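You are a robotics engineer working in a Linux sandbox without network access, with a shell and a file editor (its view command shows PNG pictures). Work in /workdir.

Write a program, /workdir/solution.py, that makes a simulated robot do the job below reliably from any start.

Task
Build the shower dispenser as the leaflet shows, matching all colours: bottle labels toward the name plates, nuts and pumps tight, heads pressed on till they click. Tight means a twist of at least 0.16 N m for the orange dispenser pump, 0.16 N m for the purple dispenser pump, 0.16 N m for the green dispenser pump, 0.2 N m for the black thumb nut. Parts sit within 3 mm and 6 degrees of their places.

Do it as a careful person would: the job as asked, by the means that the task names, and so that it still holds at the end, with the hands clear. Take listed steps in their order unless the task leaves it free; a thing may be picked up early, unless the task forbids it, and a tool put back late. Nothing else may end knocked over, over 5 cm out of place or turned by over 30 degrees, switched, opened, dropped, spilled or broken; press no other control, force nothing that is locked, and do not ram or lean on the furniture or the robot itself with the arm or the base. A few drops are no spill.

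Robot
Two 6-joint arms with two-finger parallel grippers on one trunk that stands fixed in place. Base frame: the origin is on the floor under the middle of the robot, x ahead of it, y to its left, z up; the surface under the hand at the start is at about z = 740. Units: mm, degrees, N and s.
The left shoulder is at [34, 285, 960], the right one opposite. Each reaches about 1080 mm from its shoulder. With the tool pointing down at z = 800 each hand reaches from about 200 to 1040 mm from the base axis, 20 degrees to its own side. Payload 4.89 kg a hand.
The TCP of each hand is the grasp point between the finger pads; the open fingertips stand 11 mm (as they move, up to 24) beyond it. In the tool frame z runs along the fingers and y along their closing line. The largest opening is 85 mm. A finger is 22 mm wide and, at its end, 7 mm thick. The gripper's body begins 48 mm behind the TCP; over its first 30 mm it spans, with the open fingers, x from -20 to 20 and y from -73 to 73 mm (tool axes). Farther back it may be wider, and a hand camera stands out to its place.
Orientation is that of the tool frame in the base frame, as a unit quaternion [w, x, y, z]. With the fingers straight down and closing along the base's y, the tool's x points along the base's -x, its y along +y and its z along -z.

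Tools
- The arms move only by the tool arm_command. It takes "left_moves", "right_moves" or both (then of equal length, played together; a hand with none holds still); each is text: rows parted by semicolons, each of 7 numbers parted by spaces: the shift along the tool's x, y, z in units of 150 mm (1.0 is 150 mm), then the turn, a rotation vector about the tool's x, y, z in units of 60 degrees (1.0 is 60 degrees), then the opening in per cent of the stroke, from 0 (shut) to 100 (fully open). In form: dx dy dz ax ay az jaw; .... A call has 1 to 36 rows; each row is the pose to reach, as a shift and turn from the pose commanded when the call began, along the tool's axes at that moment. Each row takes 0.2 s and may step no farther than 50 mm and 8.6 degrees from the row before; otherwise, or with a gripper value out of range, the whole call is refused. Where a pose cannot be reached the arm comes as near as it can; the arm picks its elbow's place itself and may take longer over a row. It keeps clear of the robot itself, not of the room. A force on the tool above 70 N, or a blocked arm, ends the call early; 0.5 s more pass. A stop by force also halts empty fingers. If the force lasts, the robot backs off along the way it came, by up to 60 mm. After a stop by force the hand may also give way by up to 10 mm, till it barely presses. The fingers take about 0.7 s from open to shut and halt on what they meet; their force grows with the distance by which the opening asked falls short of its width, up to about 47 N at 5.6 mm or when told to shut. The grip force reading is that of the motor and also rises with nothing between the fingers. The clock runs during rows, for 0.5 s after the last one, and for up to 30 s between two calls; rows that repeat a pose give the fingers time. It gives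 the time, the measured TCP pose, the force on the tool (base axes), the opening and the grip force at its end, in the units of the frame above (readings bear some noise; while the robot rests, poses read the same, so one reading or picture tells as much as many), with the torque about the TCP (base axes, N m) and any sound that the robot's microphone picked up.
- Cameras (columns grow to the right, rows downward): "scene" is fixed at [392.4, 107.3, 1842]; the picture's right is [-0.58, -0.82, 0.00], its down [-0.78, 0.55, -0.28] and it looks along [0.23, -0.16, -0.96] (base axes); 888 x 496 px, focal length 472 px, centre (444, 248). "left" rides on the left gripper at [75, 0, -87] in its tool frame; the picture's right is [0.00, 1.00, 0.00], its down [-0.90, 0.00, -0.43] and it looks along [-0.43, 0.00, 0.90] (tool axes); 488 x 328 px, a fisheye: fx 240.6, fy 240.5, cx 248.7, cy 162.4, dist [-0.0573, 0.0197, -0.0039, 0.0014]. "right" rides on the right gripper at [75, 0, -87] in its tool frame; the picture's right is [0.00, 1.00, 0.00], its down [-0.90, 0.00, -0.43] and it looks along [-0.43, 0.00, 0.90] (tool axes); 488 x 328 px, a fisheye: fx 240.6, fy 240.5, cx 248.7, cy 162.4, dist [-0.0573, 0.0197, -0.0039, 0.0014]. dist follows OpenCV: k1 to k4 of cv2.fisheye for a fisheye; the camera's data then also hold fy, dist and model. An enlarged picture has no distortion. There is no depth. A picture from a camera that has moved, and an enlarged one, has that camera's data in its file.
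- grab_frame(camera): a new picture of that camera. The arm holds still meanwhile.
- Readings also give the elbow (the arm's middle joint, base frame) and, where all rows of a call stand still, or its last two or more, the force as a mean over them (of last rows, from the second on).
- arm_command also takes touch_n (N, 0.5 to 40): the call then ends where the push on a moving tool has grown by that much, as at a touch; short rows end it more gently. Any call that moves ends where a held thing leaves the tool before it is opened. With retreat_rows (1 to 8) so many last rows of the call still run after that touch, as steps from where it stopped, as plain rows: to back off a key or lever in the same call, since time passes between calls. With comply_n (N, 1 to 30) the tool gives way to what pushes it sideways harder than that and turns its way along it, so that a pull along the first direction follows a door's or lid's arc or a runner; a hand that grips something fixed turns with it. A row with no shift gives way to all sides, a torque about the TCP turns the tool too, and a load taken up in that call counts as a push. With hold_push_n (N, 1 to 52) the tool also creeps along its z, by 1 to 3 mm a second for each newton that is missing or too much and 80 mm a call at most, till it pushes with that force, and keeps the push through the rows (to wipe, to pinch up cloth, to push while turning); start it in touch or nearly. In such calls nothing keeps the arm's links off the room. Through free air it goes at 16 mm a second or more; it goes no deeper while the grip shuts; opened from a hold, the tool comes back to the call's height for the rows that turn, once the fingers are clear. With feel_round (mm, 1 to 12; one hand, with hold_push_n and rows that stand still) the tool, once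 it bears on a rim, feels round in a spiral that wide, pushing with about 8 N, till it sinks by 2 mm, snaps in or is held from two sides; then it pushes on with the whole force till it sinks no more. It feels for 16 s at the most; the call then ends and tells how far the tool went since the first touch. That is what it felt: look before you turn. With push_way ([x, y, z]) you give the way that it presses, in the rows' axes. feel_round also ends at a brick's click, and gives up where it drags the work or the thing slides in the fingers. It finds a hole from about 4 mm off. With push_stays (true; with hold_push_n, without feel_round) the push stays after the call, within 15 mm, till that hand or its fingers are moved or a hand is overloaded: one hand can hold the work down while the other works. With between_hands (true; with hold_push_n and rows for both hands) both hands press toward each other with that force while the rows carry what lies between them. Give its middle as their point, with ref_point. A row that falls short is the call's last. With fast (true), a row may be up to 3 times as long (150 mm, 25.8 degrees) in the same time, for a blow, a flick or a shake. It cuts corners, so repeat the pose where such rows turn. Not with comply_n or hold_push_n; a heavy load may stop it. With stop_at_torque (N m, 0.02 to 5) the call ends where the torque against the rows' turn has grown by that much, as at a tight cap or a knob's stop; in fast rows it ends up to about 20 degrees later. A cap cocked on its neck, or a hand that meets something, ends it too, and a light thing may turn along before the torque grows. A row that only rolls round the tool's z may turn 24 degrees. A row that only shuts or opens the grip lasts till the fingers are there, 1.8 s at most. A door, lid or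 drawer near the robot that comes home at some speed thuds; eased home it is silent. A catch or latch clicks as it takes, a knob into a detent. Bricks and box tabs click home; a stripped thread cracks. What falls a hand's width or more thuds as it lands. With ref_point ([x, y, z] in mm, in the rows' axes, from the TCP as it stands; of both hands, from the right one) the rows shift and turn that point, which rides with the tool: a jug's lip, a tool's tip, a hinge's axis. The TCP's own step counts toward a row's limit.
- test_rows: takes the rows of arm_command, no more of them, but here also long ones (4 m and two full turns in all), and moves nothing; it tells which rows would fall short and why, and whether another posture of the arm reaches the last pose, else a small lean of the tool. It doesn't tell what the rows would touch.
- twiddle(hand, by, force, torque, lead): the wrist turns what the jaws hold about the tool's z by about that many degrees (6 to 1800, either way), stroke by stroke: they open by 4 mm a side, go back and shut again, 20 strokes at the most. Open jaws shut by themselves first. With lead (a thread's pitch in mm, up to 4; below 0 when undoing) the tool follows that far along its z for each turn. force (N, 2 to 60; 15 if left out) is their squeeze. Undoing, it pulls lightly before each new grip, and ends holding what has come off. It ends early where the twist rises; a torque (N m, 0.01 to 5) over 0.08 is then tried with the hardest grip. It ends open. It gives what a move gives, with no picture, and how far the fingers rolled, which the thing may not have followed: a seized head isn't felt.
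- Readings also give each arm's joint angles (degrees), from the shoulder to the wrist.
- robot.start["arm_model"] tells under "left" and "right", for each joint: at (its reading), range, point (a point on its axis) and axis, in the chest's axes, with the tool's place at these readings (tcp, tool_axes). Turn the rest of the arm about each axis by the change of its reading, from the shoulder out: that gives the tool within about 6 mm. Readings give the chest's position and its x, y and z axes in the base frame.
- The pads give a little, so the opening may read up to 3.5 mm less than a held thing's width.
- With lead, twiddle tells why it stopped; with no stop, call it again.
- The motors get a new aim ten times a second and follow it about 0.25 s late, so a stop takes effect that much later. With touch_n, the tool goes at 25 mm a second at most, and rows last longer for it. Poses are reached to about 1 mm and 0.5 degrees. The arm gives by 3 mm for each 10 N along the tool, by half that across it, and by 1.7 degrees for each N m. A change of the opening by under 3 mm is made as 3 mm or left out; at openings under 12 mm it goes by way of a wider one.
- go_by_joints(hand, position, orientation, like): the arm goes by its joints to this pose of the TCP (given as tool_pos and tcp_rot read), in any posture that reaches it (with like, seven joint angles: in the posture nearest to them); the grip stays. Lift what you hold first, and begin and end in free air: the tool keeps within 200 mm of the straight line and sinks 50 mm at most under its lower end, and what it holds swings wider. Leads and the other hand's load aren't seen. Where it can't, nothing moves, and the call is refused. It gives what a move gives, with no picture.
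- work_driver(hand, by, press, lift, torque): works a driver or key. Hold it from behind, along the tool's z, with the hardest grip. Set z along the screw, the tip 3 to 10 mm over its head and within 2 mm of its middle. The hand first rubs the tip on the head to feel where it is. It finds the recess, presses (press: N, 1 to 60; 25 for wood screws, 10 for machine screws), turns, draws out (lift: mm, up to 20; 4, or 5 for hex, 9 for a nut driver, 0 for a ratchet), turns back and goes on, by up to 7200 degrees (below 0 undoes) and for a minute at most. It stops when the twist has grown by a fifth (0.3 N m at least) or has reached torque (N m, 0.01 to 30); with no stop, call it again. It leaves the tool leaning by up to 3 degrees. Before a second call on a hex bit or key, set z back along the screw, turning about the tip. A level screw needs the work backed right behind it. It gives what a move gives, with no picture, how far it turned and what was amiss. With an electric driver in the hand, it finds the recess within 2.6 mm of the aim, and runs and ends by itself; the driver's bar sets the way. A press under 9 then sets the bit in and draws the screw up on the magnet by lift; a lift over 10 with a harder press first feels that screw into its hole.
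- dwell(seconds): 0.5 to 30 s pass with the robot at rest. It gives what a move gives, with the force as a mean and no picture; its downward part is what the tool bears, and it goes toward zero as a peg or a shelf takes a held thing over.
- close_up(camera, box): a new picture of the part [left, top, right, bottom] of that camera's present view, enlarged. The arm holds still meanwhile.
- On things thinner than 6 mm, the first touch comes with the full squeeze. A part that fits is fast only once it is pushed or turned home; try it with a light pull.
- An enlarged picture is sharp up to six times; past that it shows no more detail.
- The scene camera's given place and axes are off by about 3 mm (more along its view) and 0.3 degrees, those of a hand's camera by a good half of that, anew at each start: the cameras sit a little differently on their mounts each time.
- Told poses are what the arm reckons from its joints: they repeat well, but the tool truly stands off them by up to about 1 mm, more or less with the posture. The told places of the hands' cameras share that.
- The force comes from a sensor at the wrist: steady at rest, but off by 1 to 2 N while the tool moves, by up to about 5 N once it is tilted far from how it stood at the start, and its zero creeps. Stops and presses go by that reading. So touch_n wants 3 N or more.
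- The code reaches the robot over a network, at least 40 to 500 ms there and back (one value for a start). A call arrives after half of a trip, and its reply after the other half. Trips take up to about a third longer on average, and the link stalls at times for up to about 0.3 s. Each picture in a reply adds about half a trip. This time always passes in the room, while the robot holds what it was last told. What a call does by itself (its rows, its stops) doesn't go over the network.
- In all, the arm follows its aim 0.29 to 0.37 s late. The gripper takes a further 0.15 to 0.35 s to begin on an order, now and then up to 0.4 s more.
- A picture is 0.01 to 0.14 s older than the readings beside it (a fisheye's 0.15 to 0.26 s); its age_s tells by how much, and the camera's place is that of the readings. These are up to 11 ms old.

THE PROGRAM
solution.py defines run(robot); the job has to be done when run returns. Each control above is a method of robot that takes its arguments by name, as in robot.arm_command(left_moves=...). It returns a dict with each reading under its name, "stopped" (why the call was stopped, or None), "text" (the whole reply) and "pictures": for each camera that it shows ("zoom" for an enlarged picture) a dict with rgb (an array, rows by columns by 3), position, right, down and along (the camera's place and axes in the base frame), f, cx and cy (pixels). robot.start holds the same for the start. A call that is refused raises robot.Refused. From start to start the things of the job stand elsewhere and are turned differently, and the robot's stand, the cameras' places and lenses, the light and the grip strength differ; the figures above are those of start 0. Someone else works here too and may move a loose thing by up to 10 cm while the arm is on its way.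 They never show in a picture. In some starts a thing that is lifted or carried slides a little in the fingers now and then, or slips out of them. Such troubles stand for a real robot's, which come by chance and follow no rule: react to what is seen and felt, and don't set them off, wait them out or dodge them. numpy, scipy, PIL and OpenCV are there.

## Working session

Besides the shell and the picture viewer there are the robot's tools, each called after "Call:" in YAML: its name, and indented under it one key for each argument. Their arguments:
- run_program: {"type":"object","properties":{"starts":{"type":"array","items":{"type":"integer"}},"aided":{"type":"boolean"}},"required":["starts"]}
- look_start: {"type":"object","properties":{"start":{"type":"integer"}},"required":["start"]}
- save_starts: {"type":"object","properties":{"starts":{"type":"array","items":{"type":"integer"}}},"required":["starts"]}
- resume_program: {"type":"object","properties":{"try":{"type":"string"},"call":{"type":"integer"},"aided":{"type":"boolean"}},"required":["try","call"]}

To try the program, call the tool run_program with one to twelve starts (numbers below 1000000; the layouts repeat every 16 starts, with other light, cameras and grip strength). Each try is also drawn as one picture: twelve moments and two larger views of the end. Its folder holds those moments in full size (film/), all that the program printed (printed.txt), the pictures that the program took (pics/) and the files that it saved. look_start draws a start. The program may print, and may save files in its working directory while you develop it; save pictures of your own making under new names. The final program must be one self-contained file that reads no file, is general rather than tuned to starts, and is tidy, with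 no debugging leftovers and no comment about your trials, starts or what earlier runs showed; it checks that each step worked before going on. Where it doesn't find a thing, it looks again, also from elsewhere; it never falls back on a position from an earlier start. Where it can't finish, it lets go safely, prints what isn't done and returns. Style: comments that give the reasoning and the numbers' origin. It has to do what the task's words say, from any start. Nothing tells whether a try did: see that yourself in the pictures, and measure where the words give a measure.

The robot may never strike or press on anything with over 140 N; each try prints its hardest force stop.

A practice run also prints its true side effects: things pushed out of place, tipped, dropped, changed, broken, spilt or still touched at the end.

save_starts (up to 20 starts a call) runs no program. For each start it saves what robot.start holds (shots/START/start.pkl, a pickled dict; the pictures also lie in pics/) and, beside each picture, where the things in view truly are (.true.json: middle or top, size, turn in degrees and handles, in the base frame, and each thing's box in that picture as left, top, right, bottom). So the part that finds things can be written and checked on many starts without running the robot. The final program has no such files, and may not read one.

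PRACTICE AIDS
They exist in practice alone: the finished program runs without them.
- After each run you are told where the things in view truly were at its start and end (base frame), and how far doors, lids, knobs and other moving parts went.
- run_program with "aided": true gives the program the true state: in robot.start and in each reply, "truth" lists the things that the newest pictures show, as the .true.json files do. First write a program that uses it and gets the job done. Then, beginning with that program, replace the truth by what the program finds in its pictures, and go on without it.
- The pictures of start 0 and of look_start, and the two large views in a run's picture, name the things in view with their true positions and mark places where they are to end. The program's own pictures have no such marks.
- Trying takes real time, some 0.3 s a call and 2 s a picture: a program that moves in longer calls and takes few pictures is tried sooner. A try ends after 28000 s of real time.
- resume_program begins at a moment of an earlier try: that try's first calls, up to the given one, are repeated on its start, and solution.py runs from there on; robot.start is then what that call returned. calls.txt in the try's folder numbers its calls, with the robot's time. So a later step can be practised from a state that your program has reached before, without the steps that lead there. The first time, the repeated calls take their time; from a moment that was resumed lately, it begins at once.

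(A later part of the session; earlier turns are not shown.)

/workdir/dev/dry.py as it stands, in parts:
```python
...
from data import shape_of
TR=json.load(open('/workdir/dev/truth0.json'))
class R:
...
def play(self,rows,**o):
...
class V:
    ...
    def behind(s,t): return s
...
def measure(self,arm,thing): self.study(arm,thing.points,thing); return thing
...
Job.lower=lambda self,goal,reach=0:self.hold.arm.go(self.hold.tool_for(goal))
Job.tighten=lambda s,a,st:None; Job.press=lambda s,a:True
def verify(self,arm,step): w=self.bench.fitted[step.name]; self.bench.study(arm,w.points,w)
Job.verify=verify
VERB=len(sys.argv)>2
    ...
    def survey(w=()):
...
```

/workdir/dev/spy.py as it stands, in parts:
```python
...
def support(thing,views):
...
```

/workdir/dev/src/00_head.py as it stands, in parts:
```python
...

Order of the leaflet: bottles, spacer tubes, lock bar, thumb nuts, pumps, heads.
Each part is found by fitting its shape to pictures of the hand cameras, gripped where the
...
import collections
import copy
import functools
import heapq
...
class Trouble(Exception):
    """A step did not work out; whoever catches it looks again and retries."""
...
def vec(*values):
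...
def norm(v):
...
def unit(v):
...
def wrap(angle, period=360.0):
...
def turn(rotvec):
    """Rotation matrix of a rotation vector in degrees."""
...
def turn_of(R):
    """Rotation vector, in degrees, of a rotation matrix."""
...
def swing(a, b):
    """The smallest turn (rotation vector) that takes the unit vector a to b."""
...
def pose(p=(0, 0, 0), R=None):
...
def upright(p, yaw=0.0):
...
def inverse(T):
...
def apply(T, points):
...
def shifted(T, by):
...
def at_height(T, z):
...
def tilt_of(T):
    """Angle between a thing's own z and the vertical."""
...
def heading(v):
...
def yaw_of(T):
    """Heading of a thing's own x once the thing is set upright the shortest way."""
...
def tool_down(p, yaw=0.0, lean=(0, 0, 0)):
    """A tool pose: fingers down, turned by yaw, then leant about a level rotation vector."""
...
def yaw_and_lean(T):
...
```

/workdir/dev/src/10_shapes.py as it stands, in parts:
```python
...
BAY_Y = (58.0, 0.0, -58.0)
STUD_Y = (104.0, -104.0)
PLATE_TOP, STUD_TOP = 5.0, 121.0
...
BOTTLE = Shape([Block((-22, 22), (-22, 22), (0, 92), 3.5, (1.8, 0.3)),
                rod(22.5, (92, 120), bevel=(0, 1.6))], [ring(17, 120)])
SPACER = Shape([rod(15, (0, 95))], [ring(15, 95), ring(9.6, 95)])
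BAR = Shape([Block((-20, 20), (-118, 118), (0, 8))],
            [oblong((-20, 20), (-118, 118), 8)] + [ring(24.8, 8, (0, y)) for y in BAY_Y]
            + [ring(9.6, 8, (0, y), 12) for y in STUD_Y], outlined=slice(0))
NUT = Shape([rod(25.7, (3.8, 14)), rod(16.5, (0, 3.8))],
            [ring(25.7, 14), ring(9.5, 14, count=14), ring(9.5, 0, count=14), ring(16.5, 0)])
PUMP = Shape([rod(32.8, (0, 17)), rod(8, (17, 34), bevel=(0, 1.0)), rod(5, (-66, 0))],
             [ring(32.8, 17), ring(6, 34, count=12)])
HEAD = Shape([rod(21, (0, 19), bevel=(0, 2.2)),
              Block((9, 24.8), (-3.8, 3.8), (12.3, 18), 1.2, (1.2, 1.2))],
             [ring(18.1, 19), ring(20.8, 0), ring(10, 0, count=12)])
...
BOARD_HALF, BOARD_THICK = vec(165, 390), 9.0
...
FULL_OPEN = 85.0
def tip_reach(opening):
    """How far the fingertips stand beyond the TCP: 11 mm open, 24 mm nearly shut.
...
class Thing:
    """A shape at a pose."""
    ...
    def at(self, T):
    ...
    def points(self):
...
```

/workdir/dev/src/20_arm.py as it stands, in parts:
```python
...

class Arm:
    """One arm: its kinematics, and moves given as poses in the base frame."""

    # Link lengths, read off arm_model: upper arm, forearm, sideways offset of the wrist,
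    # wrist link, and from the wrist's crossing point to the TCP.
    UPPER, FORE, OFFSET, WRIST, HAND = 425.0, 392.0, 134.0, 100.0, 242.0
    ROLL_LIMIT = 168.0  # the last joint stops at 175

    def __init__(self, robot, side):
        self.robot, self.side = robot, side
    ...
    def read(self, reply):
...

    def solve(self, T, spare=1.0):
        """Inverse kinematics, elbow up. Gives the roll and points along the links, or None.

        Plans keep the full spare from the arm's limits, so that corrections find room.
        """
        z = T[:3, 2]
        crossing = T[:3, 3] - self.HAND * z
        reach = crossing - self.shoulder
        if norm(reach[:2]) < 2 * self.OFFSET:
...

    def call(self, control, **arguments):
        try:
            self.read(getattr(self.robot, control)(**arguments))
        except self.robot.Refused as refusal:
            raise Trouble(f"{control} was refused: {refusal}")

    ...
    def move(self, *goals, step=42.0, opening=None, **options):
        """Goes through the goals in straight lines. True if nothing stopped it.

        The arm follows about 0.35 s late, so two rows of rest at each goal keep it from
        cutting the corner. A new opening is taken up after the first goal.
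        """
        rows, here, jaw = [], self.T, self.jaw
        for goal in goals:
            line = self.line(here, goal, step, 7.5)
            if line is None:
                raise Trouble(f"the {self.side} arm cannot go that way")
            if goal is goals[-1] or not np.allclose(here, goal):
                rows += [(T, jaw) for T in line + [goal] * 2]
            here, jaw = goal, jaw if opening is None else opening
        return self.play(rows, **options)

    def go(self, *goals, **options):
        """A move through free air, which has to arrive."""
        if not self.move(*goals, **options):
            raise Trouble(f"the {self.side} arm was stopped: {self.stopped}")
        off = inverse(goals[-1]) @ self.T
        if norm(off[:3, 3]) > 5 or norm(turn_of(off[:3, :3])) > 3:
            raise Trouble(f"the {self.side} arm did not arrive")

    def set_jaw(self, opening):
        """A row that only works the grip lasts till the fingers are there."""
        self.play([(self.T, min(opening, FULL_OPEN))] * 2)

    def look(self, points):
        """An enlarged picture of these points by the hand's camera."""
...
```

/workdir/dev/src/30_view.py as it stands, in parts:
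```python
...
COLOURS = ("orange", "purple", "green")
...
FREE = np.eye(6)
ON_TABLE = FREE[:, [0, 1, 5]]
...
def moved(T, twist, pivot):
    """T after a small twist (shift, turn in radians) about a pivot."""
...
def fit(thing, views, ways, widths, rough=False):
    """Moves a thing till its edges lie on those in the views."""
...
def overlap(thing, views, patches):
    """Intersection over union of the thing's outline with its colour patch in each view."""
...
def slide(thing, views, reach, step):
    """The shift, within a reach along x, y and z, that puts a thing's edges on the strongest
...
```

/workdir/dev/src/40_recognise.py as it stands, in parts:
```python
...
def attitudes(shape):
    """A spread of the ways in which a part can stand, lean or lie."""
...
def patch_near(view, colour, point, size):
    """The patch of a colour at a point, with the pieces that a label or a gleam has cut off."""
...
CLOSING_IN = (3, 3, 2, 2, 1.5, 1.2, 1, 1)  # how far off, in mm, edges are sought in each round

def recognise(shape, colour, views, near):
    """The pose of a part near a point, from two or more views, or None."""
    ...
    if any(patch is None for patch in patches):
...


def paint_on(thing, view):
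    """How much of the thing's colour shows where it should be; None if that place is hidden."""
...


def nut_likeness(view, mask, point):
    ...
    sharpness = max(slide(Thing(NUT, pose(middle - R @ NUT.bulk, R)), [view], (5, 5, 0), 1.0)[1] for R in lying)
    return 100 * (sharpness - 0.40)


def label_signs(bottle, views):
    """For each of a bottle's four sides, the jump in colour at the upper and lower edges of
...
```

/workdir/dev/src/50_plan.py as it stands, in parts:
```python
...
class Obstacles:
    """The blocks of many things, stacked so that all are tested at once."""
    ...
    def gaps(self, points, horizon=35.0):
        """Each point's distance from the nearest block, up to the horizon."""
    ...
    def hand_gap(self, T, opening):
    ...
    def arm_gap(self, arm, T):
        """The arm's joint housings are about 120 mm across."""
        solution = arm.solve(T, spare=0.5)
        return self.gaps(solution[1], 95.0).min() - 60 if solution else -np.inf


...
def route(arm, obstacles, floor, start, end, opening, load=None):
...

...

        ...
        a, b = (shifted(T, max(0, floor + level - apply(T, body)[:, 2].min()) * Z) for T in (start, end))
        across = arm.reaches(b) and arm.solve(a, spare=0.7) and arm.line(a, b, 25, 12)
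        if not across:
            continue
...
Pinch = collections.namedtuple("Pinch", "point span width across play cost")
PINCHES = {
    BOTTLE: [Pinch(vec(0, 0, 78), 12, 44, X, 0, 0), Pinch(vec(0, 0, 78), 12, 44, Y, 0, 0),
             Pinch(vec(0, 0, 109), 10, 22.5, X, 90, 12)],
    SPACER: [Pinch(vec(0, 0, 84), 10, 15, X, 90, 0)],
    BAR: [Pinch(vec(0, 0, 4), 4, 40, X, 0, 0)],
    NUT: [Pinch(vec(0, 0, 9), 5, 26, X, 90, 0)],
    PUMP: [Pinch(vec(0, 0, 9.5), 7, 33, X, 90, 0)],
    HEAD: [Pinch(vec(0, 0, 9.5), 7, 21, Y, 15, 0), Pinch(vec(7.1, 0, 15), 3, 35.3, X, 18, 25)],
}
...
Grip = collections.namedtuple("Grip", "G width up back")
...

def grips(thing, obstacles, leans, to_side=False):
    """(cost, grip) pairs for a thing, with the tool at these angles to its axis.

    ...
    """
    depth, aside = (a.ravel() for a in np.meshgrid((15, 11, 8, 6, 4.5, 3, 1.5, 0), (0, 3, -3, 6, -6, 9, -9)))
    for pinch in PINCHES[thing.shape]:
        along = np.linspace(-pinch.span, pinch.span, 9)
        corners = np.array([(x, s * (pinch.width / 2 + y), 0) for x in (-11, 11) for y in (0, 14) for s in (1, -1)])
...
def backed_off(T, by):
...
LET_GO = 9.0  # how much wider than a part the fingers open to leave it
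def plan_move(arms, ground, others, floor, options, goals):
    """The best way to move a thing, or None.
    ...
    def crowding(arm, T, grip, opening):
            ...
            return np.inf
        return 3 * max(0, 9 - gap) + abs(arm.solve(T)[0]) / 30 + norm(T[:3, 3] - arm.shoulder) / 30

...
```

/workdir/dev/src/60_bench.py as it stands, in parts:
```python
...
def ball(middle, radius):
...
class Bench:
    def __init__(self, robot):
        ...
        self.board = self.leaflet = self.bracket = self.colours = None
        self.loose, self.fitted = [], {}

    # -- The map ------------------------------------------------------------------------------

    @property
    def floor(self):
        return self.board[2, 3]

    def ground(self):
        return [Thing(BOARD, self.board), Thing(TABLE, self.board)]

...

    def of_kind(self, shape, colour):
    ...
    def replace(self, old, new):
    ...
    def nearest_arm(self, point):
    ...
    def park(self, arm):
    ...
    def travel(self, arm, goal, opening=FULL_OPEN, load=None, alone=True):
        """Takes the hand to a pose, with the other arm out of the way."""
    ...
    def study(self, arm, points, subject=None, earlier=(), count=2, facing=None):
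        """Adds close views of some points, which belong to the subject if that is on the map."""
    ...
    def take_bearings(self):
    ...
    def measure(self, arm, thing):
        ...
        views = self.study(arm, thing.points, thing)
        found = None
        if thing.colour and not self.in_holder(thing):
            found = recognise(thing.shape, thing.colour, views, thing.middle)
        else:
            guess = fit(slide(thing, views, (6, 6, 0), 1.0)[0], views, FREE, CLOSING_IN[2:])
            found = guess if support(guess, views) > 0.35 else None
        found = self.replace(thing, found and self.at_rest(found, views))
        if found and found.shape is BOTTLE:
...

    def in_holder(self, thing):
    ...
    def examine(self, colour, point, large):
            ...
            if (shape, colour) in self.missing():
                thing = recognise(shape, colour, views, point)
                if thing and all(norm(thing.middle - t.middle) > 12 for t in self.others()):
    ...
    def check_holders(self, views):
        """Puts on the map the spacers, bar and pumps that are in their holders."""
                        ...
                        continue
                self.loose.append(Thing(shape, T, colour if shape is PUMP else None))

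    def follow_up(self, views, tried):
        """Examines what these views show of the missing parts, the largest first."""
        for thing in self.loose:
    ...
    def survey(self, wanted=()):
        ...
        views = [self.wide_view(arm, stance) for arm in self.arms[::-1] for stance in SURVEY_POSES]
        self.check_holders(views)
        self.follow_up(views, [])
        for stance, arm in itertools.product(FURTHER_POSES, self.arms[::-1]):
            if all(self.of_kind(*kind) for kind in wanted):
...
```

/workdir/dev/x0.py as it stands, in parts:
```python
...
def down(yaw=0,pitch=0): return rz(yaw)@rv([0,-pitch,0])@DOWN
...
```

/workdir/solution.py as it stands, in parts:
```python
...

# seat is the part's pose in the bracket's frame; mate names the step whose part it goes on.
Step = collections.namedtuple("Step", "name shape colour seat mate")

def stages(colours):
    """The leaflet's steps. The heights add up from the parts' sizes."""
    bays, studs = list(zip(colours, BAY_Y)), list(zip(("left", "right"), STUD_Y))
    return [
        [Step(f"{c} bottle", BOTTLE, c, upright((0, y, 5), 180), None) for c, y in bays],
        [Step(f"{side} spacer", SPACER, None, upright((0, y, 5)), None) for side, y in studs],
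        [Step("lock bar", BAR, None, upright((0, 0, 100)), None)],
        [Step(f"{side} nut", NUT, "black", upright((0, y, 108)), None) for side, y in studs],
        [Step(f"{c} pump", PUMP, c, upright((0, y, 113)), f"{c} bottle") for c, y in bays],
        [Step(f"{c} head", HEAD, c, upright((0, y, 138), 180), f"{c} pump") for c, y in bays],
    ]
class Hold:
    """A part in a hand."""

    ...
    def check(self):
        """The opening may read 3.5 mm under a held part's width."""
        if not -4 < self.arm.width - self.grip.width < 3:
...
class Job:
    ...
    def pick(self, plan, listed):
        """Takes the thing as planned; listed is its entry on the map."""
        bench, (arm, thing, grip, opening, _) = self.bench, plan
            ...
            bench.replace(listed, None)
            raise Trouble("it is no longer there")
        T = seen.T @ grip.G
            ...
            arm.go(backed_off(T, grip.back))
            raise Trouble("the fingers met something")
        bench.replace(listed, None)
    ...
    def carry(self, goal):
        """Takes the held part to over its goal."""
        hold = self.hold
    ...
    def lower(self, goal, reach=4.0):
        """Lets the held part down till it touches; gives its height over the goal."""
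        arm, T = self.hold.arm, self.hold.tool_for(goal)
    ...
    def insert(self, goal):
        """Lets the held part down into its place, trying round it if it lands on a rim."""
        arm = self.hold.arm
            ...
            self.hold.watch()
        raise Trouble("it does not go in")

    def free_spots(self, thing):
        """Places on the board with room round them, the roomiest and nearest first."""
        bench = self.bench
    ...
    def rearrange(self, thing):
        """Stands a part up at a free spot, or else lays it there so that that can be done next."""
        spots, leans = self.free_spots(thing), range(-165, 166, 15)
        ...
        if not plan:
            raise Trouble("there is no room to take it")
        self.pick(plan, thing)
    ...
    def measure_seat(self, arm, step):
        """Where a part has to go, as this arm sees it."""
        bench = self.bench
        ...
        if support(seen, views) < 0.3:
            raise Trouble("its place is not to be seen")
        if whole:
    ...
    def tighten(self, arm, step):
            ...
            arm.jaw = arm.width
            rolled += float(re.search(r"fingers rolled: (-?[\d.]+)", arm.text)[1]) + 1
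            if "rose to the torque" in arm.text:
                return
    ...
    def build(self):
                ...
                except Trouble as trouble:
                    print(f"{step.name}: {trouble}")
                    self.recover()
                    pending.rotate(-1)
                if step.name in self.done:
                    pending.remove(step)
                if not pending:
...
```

View /tmp/a.png

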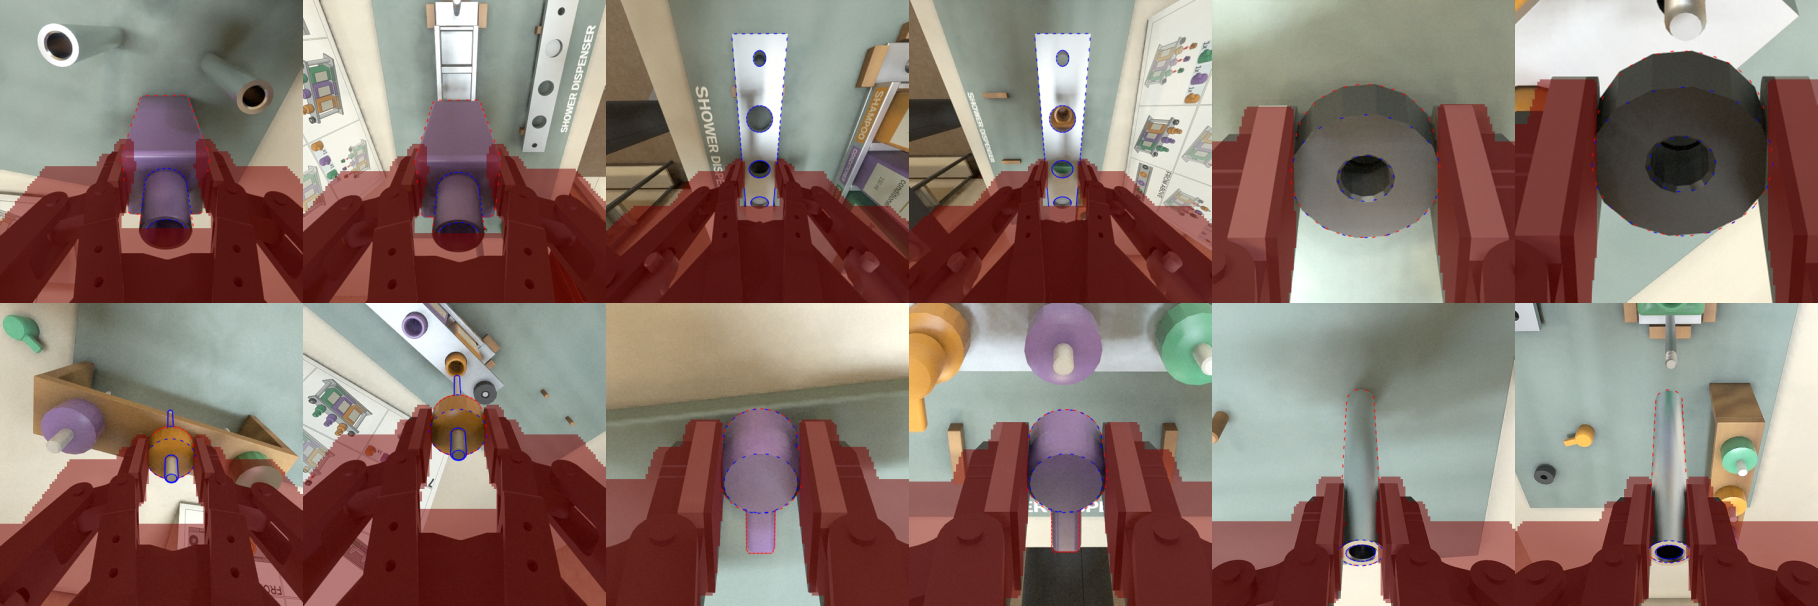

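```bash
cd /workdir/dev; python3 - <<'EOF'
def sub(f,*pairs):
    s=open('src/'+f).read()
    for a,b in zip(pairs[::2],pairs[1::2]):
        assert s.count(a)==1,(f,a,s.count(a)); s=s.replace(a,b)
    open('src/'+f,'w').write(s)
def cut(f,a,b,new):
    s=open('src/'+f).read(); i=s.index(a); j=s.index(b,i) if b else len(s)
    open('src/'+f,'w').write(s[:i]+new+s[j:])
import inspect
open('ed.py','w').write('''def sub(f,*pairs):
    s=open('/workdir/dev/src/'+f).read()
    for a,b in zip(pairs[::2],pairs[1::2]):
        assert s.count(a)==1,(f,a,s.count(a)); s=s.replace(a,b)
    open('/workdir/dev/src/'+f,'w').write(s)
def cut(f,a,b,new):
    s=open('/workdir/dev/src/'+f).read(); i=s.index(a); j=s.index(b,i) if b else len(s)
    open('/workdir/dev/src/'+f,'w').write(s[:i]+new+s[j:])
''')
sub('20_arm.py','class Arm:\n','''# roll is the last joint's angle and balls are points along the links. spare tells how far the arm
# is from its limits: 1 stands for 5 degrees at a joint, or 10 mm short of being stretched.
Posture = collections.namedtuple("Posture", "roll balls spare")
OUT_OF_REACH = Posture(0.0, None, -np.inf)


class Arm:
''')
cut('20_arm.py','    def solve(','    def call(','''    def solve(self, T):
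        """Inverse kinematics, elbow up."""
        z = T[:3, 2]
        crossing = T[:3, 3] - self.HAND * z
        reach = crossing - self.shoulder
        if norm(reach[:2]) < 2 * self.OFFSET:
            return OUT_OF_REACH
        bearing = np.radians(heading(reach)) + self.sign * np.arcsin(self.OFFSET / norm(reach[:2]))
        ahead = vec(np.cos(bearing), np.sin(bearing), 0)
        left = vec(-ahead[1], ahead[0], 0)
        link = unit(np.cross(z, left))
        wrist = crossing - self.WRIST * link + self.sign * self.OFFSET * left
        span = wrist - self.shoulder
        cosine = (span @ span - self.UPPER ** 2 - self.FORE ** 2) / (2 * self.UPPER * self.FORE)
        if abs(cosine) > 1:
            return OUT_OF_REACH
        bend = np.arccos(cosine)
        upper = (np.arctan2(span @ ahead, span[2])
                 - np.arctan2(self.FORE * np.sin(bend), self.UPPER + self.FORE * cosine))
        pitch = upper + bend - np.arctan2(link @ ahead, link[2]) + np.pi / 2
        angles, (low, high) = np.degrees([upper, bend, pitch]), self.ranges[[1, 3, 4]].T
        spare = min(*(angles - low) / 5, *(high - angles) / 5, (1 - abs(cosine)) / 0.05,
                    (0.95 - abs(z @ left)) / 0.05)  # the last is the wrist's singularity
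        elbow = self.shoulder + self.UPPER * (np.sin(upper) * ahead + np.cos(upper) * Z)
        corner = crossing - self.WRIST * link
        balls = [crossing + 70 * z, crossing, crossing - 25 * z, corner, corner - 25 * link,
                 *np.linspace(wrist, elbow, 5)]
        return Posture(np.degrees(np.arctan2(-T[:3, 1] @ link, -T[:3, 0] @ link)), np.array(balls), spare)

    def reaches(self, T):
        """Whether a pose is in reach, with enough to spare for later corrections."""
        posture = self.solve(T)
        return posture.spare > 1.2 and abs(posture.roll) < self.ROLL_LIMIT

    def line(self, start, end, step, angle, spare):
        """Poses along a straight line, or None. The hand turns the way that its roll allows."""
        (yaw0, lean0), (yaw1, lean1) = yaw_and_lean(start), yaw_and_lean(end)
        shift, short = end[:3, 3] - start[:3, 3], wrap(yaw1 - yaw0)
        for spin in (short, short - np.copysign(360, short)):
            count = int(max(norm(shift) / step, (abs(spin) + norm(lean1 - lean0)) / angle)) + 1
            poses = [tool_down(start[:3, 3] + f * shift, yaw0 + f * spin, lean0 + f * (lean1 - lean0))
                     for f in np.arange(count + 1) / count]
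            rolls, _, spares = zip(*map(self.solve, poses))
            rolls = np.abs(np.unwrap(rolls, period=360))
            # An arm that starts near a limit may go on, as long as it gets no nearer.
            if (min(spares) > min(spare, spares[0] - 0.1)
                    and rolls.max() < max(self.ROLL_LIMIT + 4, rolls[0] + 1)):
                return poses[1:]
        return None

''')
sub('20_arm.py','line = self.line(here, goal, step, 7.5)','line = self.line(here, goal, step, 7.5, spare=0.1)')
cut('20_arm.py','    def go(','    def set_jaw','''    def go(self, *goals, **options):
        """A move through free air, which has to arrive; what a push has left over is made up."""
        for way in (goals, goals[-1:]):
            if not self.move(*way, **options):
                raise Trouble(f"the {self.side} arm was stopped: {self.stopped}")
            off = inverse(goals[-1]) @ self.T
            if norm(off[:3, 3]) < 4 and norm(turn_of(off[:3, :3])) < 3:
                return
        raise Trouble(f"the {self.side} arm did not arrive")

''')
sub('50_plan.py','''        solution = arm.solve(T, spare=0.5)
        return self.gaps(solution[1], 95.0).min() - 60 if solution else -np.inf''','''        balls = arm.solve(T).balls
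        return -np.inf if balls is None else self.gaps(balls, 95.0).min() - 60''',
'''        across = arm.reaches(b) and arm.solve(a, spare=0.7) and arm.line(a, b, 25, 12)
''','''        lifts = arm.solve(a).spare > min(0.8, arm.solve(start).spare - 0.1)
        across = lifts and arm.reaches(b) and arm.line(a, b, 25, 12, spare=0.5)
''',
'''        return 3 * max(0, 9 - gap) + abs(arm.solve(T)[0]) / 30 + norm(T[:3, 3] - arm.shoulder) / 30''',
'''        return 3 * max(0, 9 - gap) + abs(arm.solve(T).roll) / 30 + norm(T[:3, 3] - arm.shoulder) / 30''',
'Pinch(vec(0, 0, 9.5), 7, 21, Y, 15, 0)','Pinch(vec(0, 0, 9.5), 7, 21, Y, 22, 0)',
'def grips(thing, obstacles, leans, to_side=False):','def grips(thing, obstacles, pinches, leans, to_side):',
'    for pinch in PINCHES[thing.shape]:\n        along','    for pinch in pinches:\n        along')

cut('40_recognise.py','def recognise(','def paint_on','''def resting(shape, R, point, level):
    """The pose in which a shape, turned by R, rests on a level with its middle over a point."""
    return pose((*(point - R @ shape.bulk)[:2], level - (shape.points @ R[2]).min()), R)


def plain_to_see(thing, views):
    """Whether a thing's edges, and its colour if it has one, show where they should.

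    Right fits have a support of 0.6 to 0.85, and their colour covers 0.6 (a bottle with its
    label) to 1; print and clutter give as much support at times, but not that colour.
    """
    paints = [p for p in (paint_on(thing, view) for view in views) if p is not None]
    return support(thing, views) > 0.48 and (not thing.colour or min(paints, default=0) > 0.4)


def recognise(shape, colour, views, near, levels):
    """The pose of a part near a point, from two or more views, or None.

    levels are the heights of the board and the table.
    """
    patches = [patch_near(view, colour, near, shape.radius + 25) for view in views]
    if any(patch is None for patch in patches):
        return None
    middle = crossing(views, [np.argwhere(p).mean(0)[::-1] for p in patches])
    guesses = [Thing(shape, pose(middle - R @ shape.bulk, R), colour) for R in attitudes(shape)]
    if colour in COLOURS:
        guesses.sort(key=lambda guess: -overlap(guess, views, patches))
        wide = 0.15 * shape.radius + 2
        guesses = [fit(g, views, FREE, wide * vec(1, 1, 0.7, 0.5), rough=True) for g in guesses[:16]]
    else:  # a black part's patch takes in its shadow, so go by the edges alone
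        flat = [Thing(shape, resting(shape, turn(tilt * Y), middle, level), colour)
                for tilt in (0, 180) for level in levels]
        slid = [slide(g, views, (4.5, 4.5, 9), 1.5) for g in guesses]
        slid += [slide(g, views, (12, 12, 0), 1.0) for g in flat]
        guesses = [guess for guess, _ in sorted(slid, key=lambda s: -s[1])[:16]]
    guesses = [fit(guess, views, FREE, CLOSING_IN) for guess in guesses]
    guesses = [g for g in guesses if g.points[:, 2].min() > min(levels) - 4 and plain_to_see(g, views)
               and overlap(g, views, patches) > (0.55 if colour in COLOURS else 0.3)]
    return max(guesses, key=lambda g: support(g, views) + 0.2 * overlap(g, views, patches), default=None)


''')
sub('40_recognise.py','return 100 * (sharpness - 0.40)','return 100 * (sharpness - 0.4)')

sub('60_bench.py','''    def ground(self):''','''    @property
    def levels(self):
        return self.floor, self.floor - BOARD_THICK

    def ground(self):''',
'''        found = None
        if thing.colour and not self.in_holder(thing):
            found = recognise(thing.shape, thing.colour, views, thing.middle)
        else:
            guess = fit(slide(thing, views, (6, 6, 0), 1.0)[0], views, FREE, CLOSING_IN[2:])
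            found = guess if support(guess, views) > 0.35 else None
''','''        if thing.colour and not self.in_holder(thing):
            found = recognise(thing.shape, thing.colour, views, thing.middle, self.levels)
        else:
            guess = fit(slide(thing, views, (6, 6, 0), 1.0)[0], views, FREE, CLOSING_IN[2:])
            found = guess if plain_to_see(guess, views) else None
''',
'recognise(shape, colour, views, point)','recognise(shape, colour, views, point, self.levels)',
'''                self.loose.append(Thing(shape, T, colour if shape is PUMP else None))
''','''                self.loose.append(Thing(shape, T, colour if shape is PUMP else None))
                if self.surveyed:  # by now it may well be empty
                    self.measure(self.nearest_arm(T[:3, 3]), self.loose[-1])
''',
'''        self.loose, self.fitted = [], {}
''','''        self.loose, self.fitted = [], {}
        self.surveyed = False
''',
'''        self.check_holders(views)
''','''        self.check_holders(views)
        self.surveyed = True
''')
EOF
cat > src/70_job.py <<'EOF'
# ---------------------------------------------------------------------------------------------
# Handling the parts
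# ---------------------------------------------------------------------------------------------

TOUCH = 5.0  # N; the force reading is off by up to 2 N while the tool moves
# A nut or a pump meets its thread this far over its seat, and a head its catch.
STAND_OFF = {NUT: 7.0, PUMP: 6.0, HEAD: 6.0}
# Pitch, and the twist to reach: the 0.2 and 0.16 N m asked for, with 40 % in hand.
THREADS = {NUT: (1.25, 0.28), PUMP: (3.0, 0.23)}
# The turns about its axis that leave a part the same; the others are round.
ALIKE = {BOTTLE: (0,), HEAD: (0,), BAR: (0, 180)}
# How far the hand may lean on a part that it fits.
LEANS = {BOTTLE: 30, SPACER: 75, BAR: 15, NUT: 0, PUMP: 75, HEAD: 15}
# Where to try again when a part comes down on a rim: two rings, a chamfer's width apart.
RETRIES = [r * turn(a * Z) @ X for r, step in ((1.4, 60), (2.8, 36)) for a in range(0, 360, step)]

# seat is the part's pose in the bracket's frame; mate names the step whose part it goes on.
Step = collections.namedtuple("Step", "name shape colour seat mate")


def stages(colours):
    """The leaflet's steps. The heights add up from the parts' sizes."""
    bays, studs = list(zip(colours, BAY_Y)), list(zip(("left", "right"), STUD_Y))
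    return [
        [Step(f"{c} bottle", BOTTLE, c, upright((0, y, 5), 180), None) for c, y in bays],
        [Step(f"{side} spacer", SPACER, None, upright((0, y, 5)), None) for side, y in studs[::-1]],
        [Step("lock bar", BAR, None, upright((0, 0, 100)), None)],
        [Step(f"{side} nut", NUT, "black", upright((0, y, 108)), None) for side, y in studs],
        [Step(f"{c} pump", PUMP, c, upright((0, y, 113)), f"{c} bottle") for c, y in bays],
        [Step(f"{c} head", HEAD, c, upright((0, y, 138), 180), f"{c} pump") for c, y in bays],
    ]


class Hold:
    """A part in a hand."""

    def __init__(self, arm, thing, grip):
        self.arm, self.thing, self.grip = arm, thing, grip
        # The pads have drawn the part to the middle and squared it; the rest is as it lay.
        seen, planned = inverse(arm.T) @ thing.T, inverse(grip.G)
        self.part = pose(planned[:3, 3] + (seen - planned)[:3, 3] * (1, 0, 1), planned[:3, :3])
        self.sighted = None  # the part's pose in the hand as the camera has it

    @property
    def firm(self):
        """The opening may read 3.5 mm under a held part's width."""
        return -4 < self.arm.width - self.grip.width < 3

    def check(self):
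        if not self.firm:
            raise Trouble(f"the fingers stand at {self.arm.width:.1f} mm, not on the part")

    def watch(self):
        """Looks whether the part has slid or swung between the pads since the last look."""
        self.check()
        T = self.arm.T
        thing = self.thing.at(T @ (self.part if self.sighted is None else self.sighted))
        views = [self.arm.look(ball(thing.middle, thing.shape.radius + 14)).behind([])]
        ways = np.zeros((6, 3))
        ways[:3, 0], ways[:3, 1], ways[3:, 2] = T[:3, 0], T[:3, 2], T[:3, 1]
        if self.sighted is None:
            self.sighted = inverse(T) @ fit(thing, views, ways, (1.5, 1, 1, 0.8)).T
            return
        pivot = apply(T, (tip_reach(self.grip.width) - 6) * Z)
        guesses = [thing.at(moved(thing.T, ways @ (dx, dz, np.radians(swung)), pivot))
                   for dx in (0, -4, 4) for dz in (0, 4, 8, 13) for swung in (0, -7, 7, -15, 15)]
        seen = max((fit(g, views, ways, (3, 2, 1.5, 1, 1, 0.8)) for g in guesses),
                   key=lambda g: support(g, views))
        # One camera tells depth poorly, so a slip has to fit clearly better than none.
        if support(seen, views) > support(thing, views) + 0.07:
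            slip = inverse(T) @ seen.T @ inverse(self.sighted)
            self.part, self.sighted = slip @ self.part, slip @ self.sighted

    def tool_for(self, goal):
        return goal @ inverse(self.part)

    @property
    def load(self):
        return apply(self.part, self.thing.shape.skin)


class Job:
    def __init__(self, robot):
        self.bench = Bench(robot)
        self.hold = None
        self.done = set()

    # -- Picking up and putting down ----------------------------------------------------------

    def plan(self, thing, pinches, lean, goals, to_side=False):
        bench = self.bench
        ground, others = bench.ground(), bench.others(thing)
        obstacles = Obstacles(ground + others)
        things = [thing]
        if thing.shape is SPACER and tilt_of(thing.T) > 45:  # either end may become the top
            things.append(thing.at(thing.T @ pose(2 * SPACER.bulk, turn(180 * Y))))
        options = [(cost, (t, grip)) for t in things
                   for cost, grip in grips(t, obstacles, pinches, range(-lean, lean + 1, 15), to_side)]
        return plan_move(bench.arms, ground, others, bench.floor, options, goals)

    def pick(self, plan, listed):
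        """Takes the thing as planned; listed is its entry on the map."""
        bench, (arm, thing, grip, opening, _) = self.bench, plan
        bench.travel(arm, backed_off(thing.T @ grip.G, grip.back), opening)
        # A last look: someone may have moved it while the arm was on its way.
        view = arm.look(ball(thing.middle, thing.shape.radius + 16)).behind(bench.others(listed))
        seen = fit(slide(thing, [view], (3, 3, 0), 0.6)[0], [view], ON_TABLE, (1.5, 1, 1, 0.8))
        painted = paint_on(seen, view) if thing.colour else None
        if support(seen, [view]) < 0.4 or (painted is not None and painted < 0.3):
            bench.replace(listed, None)
            raise Trouble("it is no longer there")
        self.reach_in(arm, seen.T @ grip.G, grip.back)
        bench.replace(listed, None)
        arm.set_jaw(0)
        self.hold = Hold(arm, seen, grip)
        self.hold.watch()

    @staticmethod
    def reach_in(arm, T, back):
        """Takes the open fingers round a part, ready to stop if they meet anything."""
        arm.go(backed_off(T, back))
        if not arm.move(T, touch_n=TOUCH) and norm(arm.T[:3, 3] - T[:3, 3]) > 2.5:
            arm.go(backed_off(T, back))
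            raise Trouble("the fingers met something")

    def carry(self, goal):
        """Takes the held part to over its goal."""
        hold = self.hold
        self.bench.travel(hold.arm, hold.tool_for(goal), load=hold.load)
        hold.watch()

    def lower(self, goal, reach=4.0):
        """Lets the held part down till it touches; gives its height over the goal."""
        arm, T = self.hold.arm, self.hold.tool_for(goal)
        arm.go(at_height(T, max(arm.T[2, 3], T[2, 3])))
        if arm.T[2, 3] < T[2, 3] + 12 or arm.move(shifted(T, 10 * Z), touch_n=TOUCH):
            arm.move(shifted(T, -reach * Z), step=1.5, touch_n=TOUCH)
        self.hold.check()
        return arm.T[2, 3] - T[2, 3]

    def let_go(self):
        hold, self.hold = self.hold, None
        hold.arm.set_jaw(max(hold.grip.width, hold.arm.width) + LET_GO)
        hold.arm.go(backed_off(hold.arm.T, hold.grip.back))

    def put_down(self, goal):
        self.carry(goal)
        self.lower(goal, reach=8)
        self.bench.loose.append(self.hold.thing.at(self.hold.arm.T @ self.hold.part))
        self.let_go()

    def insert(self, goal):
        """Lets the held part down into its place, trying round it if it lands on a rim."""
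        arm = self.hold.arm
        for aside in [np.zeros(3)] + RETRIES:
            if self.lower(shifted(goal, aside)) < 3.0:
                return
            arm.go(shifted(arm.T, 4 * Z))
            self.hold.watch()
        raise Trouble("it does not go in")

    def free_spots(self, thing):
        """Places on the board with room round them, the roomiest and nearest first."""
        bench = self.bench
        spots = apply(bench.board, [(x, side * y, 0) for x in (-110, -60, -10)
                                    for y in range(170, 340, 40) for side in (1, -1)])
        room = Obstacles(bench.others(thing)).gaps(spots + 20 * Z, 90.0)
        costs = 90 - room + np.linalg.norm(spots - thing.middle, axis=1) / 10
        return spots[np.argsort(costs)[:3]]

    def rearrange(self, thing):
        """Stands a part up at a free spot, or else lays it there so that that can be done next."""
        spots, pinches = self.free_spots(thing), PINCHES[thing.shape]

        def goals(grip):
            R = turn(swing(grip.up, Z))
            R = turn(-heading(R @ (Z if grip.up[2] == 0 else X)) * Z) @ R
            for (rank, spot), yaw in itertools.product(enumerate(spots), range(0, 360, 30)):
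                # A part with its top toward the robot is taken with the hand leaning that way.
                away = abs(yaw - 180) / 6 if grip.up[2] == 0 else 0
                yield 4 * rank + away, resting(thing.shape, turn(yaw * Z) @ R, spot, spot[2])

        plan = thing.shape is not PUMP and self.plan(thing, pinches, 165, goals)
        plan = plan or self.plan(thing, pinches, 165, goals, to_side=True)
        if not plan:
            raise Trouble("there is no room to take it")
        self.pick(plan, thing)
        self.put_down(plan.goal)

    def recover(self):
        """Frees the hand after a step has failed: what it still holds is set down."""
        hold = self.hold
        if hold and hold.firm:
            home = hold.thing.T
            if hold.thing.shape is SPACER:  # its peg is as hard to hit as its stud
                home = upright(self.free_spots(hold.thing)[0], yaw_of(hold.arm.T @ hold.part))
            with contextlib.suppress(Trouble):
                self.put_down(home)
        if self.hold:
            with contextlib.suppress(Trouble):
                if hold.firm:  # no way home: down to whatever lies under it
                    drop = apply(hold.arm.T, hold.load)[:, 2].min() - self.bench.floor + BOARD_THICK
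                    hold.arm.move(shifted(hold.arm.T, -drop * Z), touch_n=TOUCH)
            with contextlib.suppress(Trouble):
                self.let_go()

    # -- Fitting ------------------------------------------------------------------------------

    def measure_seat(self, arm, step):
        """Where a part has to go, as this arm sees it."""
        bench = self.bench
        nominal = bench.bracket.T @ step.seat
        mate = bench.fitted.get(step.mate, bench.bracket)
        whole = step.shape in (BOTTLE, BAR)
        top = apply(bench.bracket.T, (*step.seat[:2, 3], max(STUD_TOP, step.seat[2, 3]) - 2))
        views = bench.study(arm, mate.points if whole else ball(top, 8), mate)
        ways = ON_TABLE if whole else FREE[:, :2]
        seen = fit(slide(mate, views, (3, 3, 0), 0.5)[0], views, ways, (1.2, 1, 0.8, 0.8))
        if support(seen, views) < 0.4:
            raise Trouble("its place is not to be seen")
        if whole:
            bench.bracket = seen
        if step.mate:
            return pose((*seen.T[:2, 3], nominal[2, 3]), nominal[:3, :3])
        return seen.T @ step.seat

    def place(self, step):
        """Takes a part to its place, and keeps hold of it.

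        False if it lay so badly that it has only been set down better.
        """
        bench = self.bench
        nominal = bench.bracket.T @ step.seat
        thing = bench.locate(step.shape, step.colour, nominal[:3, 3])
        stand_off = STAND_OFF.get(step.shape, 0) * Z
        spins = [upright((0, 0, 0), a) for a in ALIKE.get(step.shape, range(0, 360, 30))]
        pinches = [pinch for pinch in PINCHES[step.shape] if pinch.cost == 0]
        plan = self.plan(thing, pinches, LEANS[step.shape],
                         lambda grip: [(0, shifted(nominal, stand_off) @ spin) for spin in spins])
        if not plan:
            self.rearrange(thing)
            return False
        seat = self.measure_seat(plan.arm, step)
        goal = seat @ inverse(nominal) @ plan.goal
        self.pick(plan, thing)
        self.carry(goal)
        self.insert(goal)
        bench.fitted[step.name] = Thing(step.shape, seat, step.colour)
        return True

    def stance_over(self, step, height, opening):
        """An arm and an upright tool pose, with the fingertips this high on a fitted part."""
        bench = self.bench
        part = bench.fitted[step.name]
        obstacles = Obstacles(bench.others(part))
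        tcp = part.T[:3, 3] + (height + tip_reach(opening)) * Z
        stances = [(arm, tool_down(tcp, yaw)) for arm in bench.arms for yaw in (0, -45, 45, -90, 90)]
        stances = [(arm, T) for arm, T in stances
                   if arm.reaches(shifted(T, 45 * Z)) and obstacles.hand_gap(T, opening + LET_GO) > 1]
        if not stances:
            raise Trouble("no hand gets at it")
        return min(stances, key=lambda s: norm(s[0].T[:3, 3] - tcp) + abs(s[0].solve(s[1]).roll))

    def regrip(self, step, height):
        """Puts the open fingers upright round a part that stands this far over its seat."""
        pinch = PINCHES[step.shape][0]
        arm, T = self.stance_over(step, height + 3.5, pinch.width)
        grip = Grip(inverse(shifted(self.bench.fitted[step.name].T, height * Z)) @ T, pinch.width, Z, 45)
        self.bench.travel(arm, backed_off(T, grip.back), pinch.width + LET_GO)
        self.reach_in(arm, T, grip.back)
        self.hold = Hold(arm, self.bench.fitted[step.name].at(T @ inverse(grip.G)), grip)

    def twiddle(self, by, lead, **options):
        """Turns what the hand is round; gives the degrees that the fingers rolled."""
        arm = self.hold.arm
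        arm.call("twiddle", hand=arm.side, by=by, force=15, lead=lead, **options)
        arm.jaw = min(arm.width, FULL_OPEN)
        rolled = re.search(r"fingers rolled: (-?[\d.]+)", arm.text)
        return float(rolled[1]) if rolled else 0.0

    def tighten(self, step, height):
        """Screws a nut or pump down till the twist is reached."""
        lead, torque = THREADS[step.shape]
        hold = self.hold
        if hold:
            tips = apply(inverse(hold.part), tip_reach(hold.grip.width) * Z)
            if tilt_of(hold.part) < 176 or norm(tips[:2]) > 2 or tips[2] > 7:
                self.let_go()  # the wrist has to turn about the part's axis, with a full grip
        if not self.hold:
            self.regrip(step, height)
        left = 1.6 * 360 * STAND_OFF[step.shape] / lead
        while left > 0:
            left -= max(self.twiddle(1800, lead, torque=torque), 200)
            if "rose to the torque" in self.hold.arm.text:
                return self.let_go()
            if self.hold.arm.stopped:
                break
        self.let_go()
        raise Trouble("it does not get tight")

    @staticmethod
    def push(arm, forces):
        """Presses down harder and harder; True as soon as it clicks."""
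        arm.heard = ""
        for force in forces:
            arm.play([(arm.T, arm.jaw)] * 8, hold_push_n=force, push_way=(-arm.T[2, :3]).tolist())
            if "snap" in arm.heard:
                return True
        return False

    def press(self, step, height):
        """Presses a head on till it clicks.

        The grip keeps it straight, but slides at about 25 N; the rest is for the shut fingertips.
        """
        if self.hold:
            clicked = self.push(self.hold.arm, [16])
            self.let_go()
            if clicked:
                return
        arm, T = self.stance_over(step, HEAD.points[:, 2].max() + height, 0)
        self.bench.travel(arm, shifted(T, 15 * Z), opening=0)
        arm.move(shifted(T, -5 * Z), step=2.0, touch_n=TOUCH)
        self.push(arm, (22, 30, 38, 46, 52))
        arm.go(shifted(T, 25 * Z))

    def inspect(self, step):
        """Looks at a fitted part; gives its height over its seat and how far it is turned.

        A part that is not there, or askew, is taken off the list of fitted ones.
        """
        bench = self.bench
        part = bench.fitted[step.name]
        views = bench.study(bench.nearest_arm(part.middle), part.points, part)
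        guesses = [part.at(shifted(part.T, up * Z)) for up in np.arange(0, STAND_OFF.get(step.shape, 0) + 1, 2)]
        seen = max((fit(g, views, FREE, CLOSING_IN[2:]) for g in guesses), key=lambda g: support(g, views))
        off = inverse(part.T) @ seen.T
        turned = yaw_of(off) if step.shape in ALIKE else 0.0
        high = off[2, 3]
        faces = step.shape is not BOTTLE or max(s or 0 for s in label_signs(seen, views)[1:]) < 0.2
        if not plain_to_see(seen, views):
            del bench.fitted[step.name]
            raise Trouble("it is not in its place")
        if (norm(off[:2, 3]) > 2.8 or tilt_of(off) > 5 or not faces
                or (step.shape not in STAND_OFF and (high > 2.8 or abs(turned) > 5))):
            del bench.fitted[step.name]
            bench.loose.append(seen)
            raise Trouble("it sits askew")
        return high, turned

    def fit_part(self, step):
        """One attempt at a step, from wherever an earlier one has left the part."""
        if step.name in self.bench.fitted:
            height, _ = self.inspect(step)
        elif self.place(step):
            height = STAND_OFF.get(step.shape, 0)
        else:
            return
        if step.shape in THREADS:
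            self.tighten(step, height)
        elif step.shape is HEAD:
            self.press(step, height)
        elif self.hold:
            self.let_go()
        height, turned = self.inspect(step)
        if height > 2.8 or abs(turned) > 5:
            raise Trouble(f"it stands {height:.1f} mm high and is turned by {turned:.0f} degrees")
        self.done.add(step.name)

    def do_stage(self, stage):
        """Fits a stage's parts, whose order is free. True if all are done."""
        pending = collections.deque(stage)
        for _ in range(3 * len(stage) + 4):
            step = pending[0]
            try:
                self.fit_part(step)
            except Trouble as trouble:
                print(f"{step.name}: {trouble}")
                self.recover()
                pending.rotate(-1)
            if step.name in self.done:
                pending.popleft()
            if not pending:
                return True
        return False

    def build(self):
        self.bench.take_bearings()
        self.bench.survey([(BOTTLE, colour) for colour in COLOURS])
        all(self.do_stage(stage) for stage in stages(self.bench.colours))


def run(robot):
    job = Job(robot)
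    try:
        job.build()
    except Trouble as trouble:
        print(trouble)
    for arm in job.bench.arms:
        with contextlib.suppress(Trouble):
            job.bench.park(arm)
    undone = [step.name for stage in stages(COLOURS) for step in stage if step.name not in job.done]
    print("Not done: " + ", ".join(undone) if undone else "The dispenser is built.")
EOF
python3 - <<'EOF'
import sys; sys.path.insert(0,'/workdir/dev')
from ed import *
sub('00_head.py','import copy\n','import contextlib\nimport copy\n')
s=open('src/60_bench.py').read()
s+='''
    def locate(self, shape, colour, near):
        """The loose part of a kind that is nearest to a point, freshly measured."""
        for searched in (False, False, True):
            if not self.of_kind(shape, colour):
                self.survey([(shape, colour)])
                searched = True
            thing = min(self.of_kind(shape, colour), key=lambda t: norm(t.middle - near), default=None)
            thing = thing and self.measure(self.nearest_arm(thing.middle), thing)
            if thing:
                return thing
            if searched:
                break
        raise Trouble("it is not to be found")
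'''
open('src/60_bench.py','w').write(s)
sub('70_job.py','            if step.name in self.done:\n                pending.popleft()','            if step.name in self.done:\n                pending.remove(step)')
sub('70_job.py','pending.remove(step)','pending.popleft()')
s=open('dry.py').read()
s=s.replace("Job.tighten=lambda s,a,st:None; Job.press=lambda s,a:True\ndef verify(self,arm,step): w=self.bench.fitted[step.name]; self.bench.study(arm,w.points,w)\nJob.verify=verify",
"""def tw(s,*a,**k): s.hold.arm.text='rose to the torque'; return 100
Job.twiddle=tw; Job.push=staticmethod(lambda a,f:False)
def verify(self,step): w=self.bench.fitted[step.name]; self.bench.study(self.bench.nearest_arm(w.middle),w.points,w); return 0,0
Job.inspect=verify""")
open('dry.py','w').write(s)
EOF
./build.sh; (timeout 550 python3 dry.py 0,1,2,3,4,5,6,7 > /tmp/d1.txt 2>&1 &) ; timeout 550 python3 dry.py 8,9,10,11,12,13,14,15 > /tmp/d2.txt 2>&1; sleep 15; cat /tmp/d1.txt /tmp/d2.txt | grep -v 'hidden' | uniq -c
```

```text
1945 ../solution.py
      1 start 0 [635. -90.]
      1       black nut left w 26 open 42 tip [-0.8  5.9  4.5] yaw/lean -116 55 -> -22 0 tilt 55->0
      1    done 14 clock 818 cpu 30
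      1 start 1 [635. -40.]
      1       orange head right w 35.3 open 51.3 tip [7.6 2.  7.3] yaw/lean 10 15 -> -15 15 tilt 0->0
      1    done 14 clock 824 cpu 31
      1 start 2 [585. -40.]
     11 orange head: there is no room to take it
      1    done 13 clock 802 cpu 35
      1 start 3 [635.  60.]
      1       purple bottle left w 44 open 60 tip [ 0.  14.5 74.1] yaw/lean 90 15 -> 30 75 tilt 90->0
      1    done 14 clock 818 cpu 30
      1 start 4 [685. -40.]
      1       None spacer left w 15 open 31 tip [-3.8  1.  69.5] yaw/lean -15 15 -> -75 15 tilt 0->0
      1    done 14 clock 839 cpu 32
      1 start 5 [735.  10.]
      1       None spacer left w 15 open 31 tip [-3.8  1.  69.5] yaw/lean -15 15 -> -75 15 tilt 0->0
      1       black nut left w 26 open 42 tip [ 0.8 -2.9  9. ] yaw/lean 49 15 -> -0 0 tilt 90->90
      1       black nut left w 26 open 42 tip [ 1.1 -4.2 13.4] yaw/lean -0 30 -> 15 60 tilt 90->0
      1       orange pump right w 33 open 49 tip [-6.9 -0.  12.4] yaw/lean 0 60 -> 150 30 tilt 0->90
      1       orange pump right w 33 open 49 tip [-5.6 -0.  13.2] yaw/lean -30 30 -> -90 60 tilt 90->0
      1       purple head right w 21 open 37 tip [-9.5 -2.6  7.5] yaw/lean 165 15 -> 15 15 tilt 0->0
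      1    done 14 clock 904 cpu 33
      1 start 6 [635. -40.]
      1       purple bottle left w 44 open 60 tip [ 0.  14.5 74.1] yaw/lean 90 15 -> 30 75 tilt 90->0
      1       orange head right w 21 open 37 tip [-7.2 -1.9  8.6] yaw/lean -30 30 -> -15 30 tilt 0->0
      1    done 14 clock 853 cpu 31
      1 start 8 [585. 110.]
      1       black nut right w 26 open 42 tip [ 0.  -4.3 13.4] yaw/lean 49 30 -> 90 60 tilt 90->0
      1       orange head right w 35.3 open 51.3 tip [6.6 2.  7.3] yaw/lean -10 15 -> 15 15 tilt 0->0
      1       purple head right w 21 open 37 tip [-7.   0.   6.7] yaw/lean -0 15 -> 180 15 tilt 0->0
      1    done 14 clock 838 cpu 36
      1 start 9 [585. -40.]
      1       purple bottle left w 44 open 60 tip [-13.    0.   70.5] yaw/lean -131 30 -> -0 60 tilt 90->0
      1       purple head right w 21 open 37 tip [-3.   0.   3.5] yaw/lean 21 39 -> 180 0 tilt 39->0
      1    done 14 clock 823 cpu 34
      1 start 10 [735. -40.]
      1       green bottle left w 44 open 60 tip [ 0.   3.9 63.5] yaw/lean -66 15 -> 90 15 tilt 0->0
      1       None spacer left w 15 open 31 tip [-3.8  1.  69.5] yaw/lean -15 15 -> -75 15 tilt 0->0
      1       black nut right w 26 open 42 tip [0.  0.  7.5] yaw/lean -41 17 -> -7 0 tilt 17->0
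      1       green head right w 35.3 open 51.3 tip [ 6.3 -2.9  9.8] yaw/lean -74 30 -> -75 30 tilt 0->0
      1    done 14 clock 854 cpu 24
      1 start 11 [635.  10.]
      1    done 14 clock 788 cpu 30
      1 start 12 [735. -40.]
      1       green bottle left w 44 open 60 tip [ 0.   3.9 63.5] yaw/lean 121 15 -> 90 15 tilt 0->0
      1       None spacer left w 15 open 31 tip [-3.8  1.  69.5] yaw/lean -15 15 -> -75 15 tilt 0->0
      1       black nut right w 26 open 42 tip [ 0.2 -0.8  6.1] yaw/lean 21 15 -> 15 15 tilt 0->0
      1    done 14 clock 849 cpu 26
      1 start 13 [735. -40.]
      1       None spacer left w 15 open 31 tip [-3.8  1.  69.5] yaw/lean -15 15 -> -75 15 tilt 0->0
      1       green head right w 35.3 open 51.3 tip [ 6.3 -2.9 15. ] yaw/lean 49 15 -> 0 0 tilt 90->90
      1       green head right w 35.3 open 51.3 tip [ 6.1 -3.8 12.7] yaw/lean 0 30 -> -75 60 tilt 90->0
      9 green head: no way for the right arm
      1    done 13 clock 830 cpu 26
      1 start 14 [585. -40.]
      1       green bottle left w 22.5 open 38.5 tip [ -6.7  -1.8 105. ] yaw/lean 53 33 -> 45 60 tilt 90->0
      1    done 14 clock 812 cpu 33
      1 start 15 [685.  60.]
      1       black nut left w 26 open 42 tip [0.  0.  7.5] yaw/lean -41 18 -> -7 0 tilt 18->0
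      1       orange head right w 35.3 open 51.3 tip [ 7.9 -2.9  9.8] yaw/lean -83 30 -> -75 30 tilt 0->0
      1       purple head left w 21 open 30 tip [-9.9 -2.7  6. ] yaw/lean -27 15 -> -165 15 tilt 0->0
      1    done 14 clock 832 cpu 28
```

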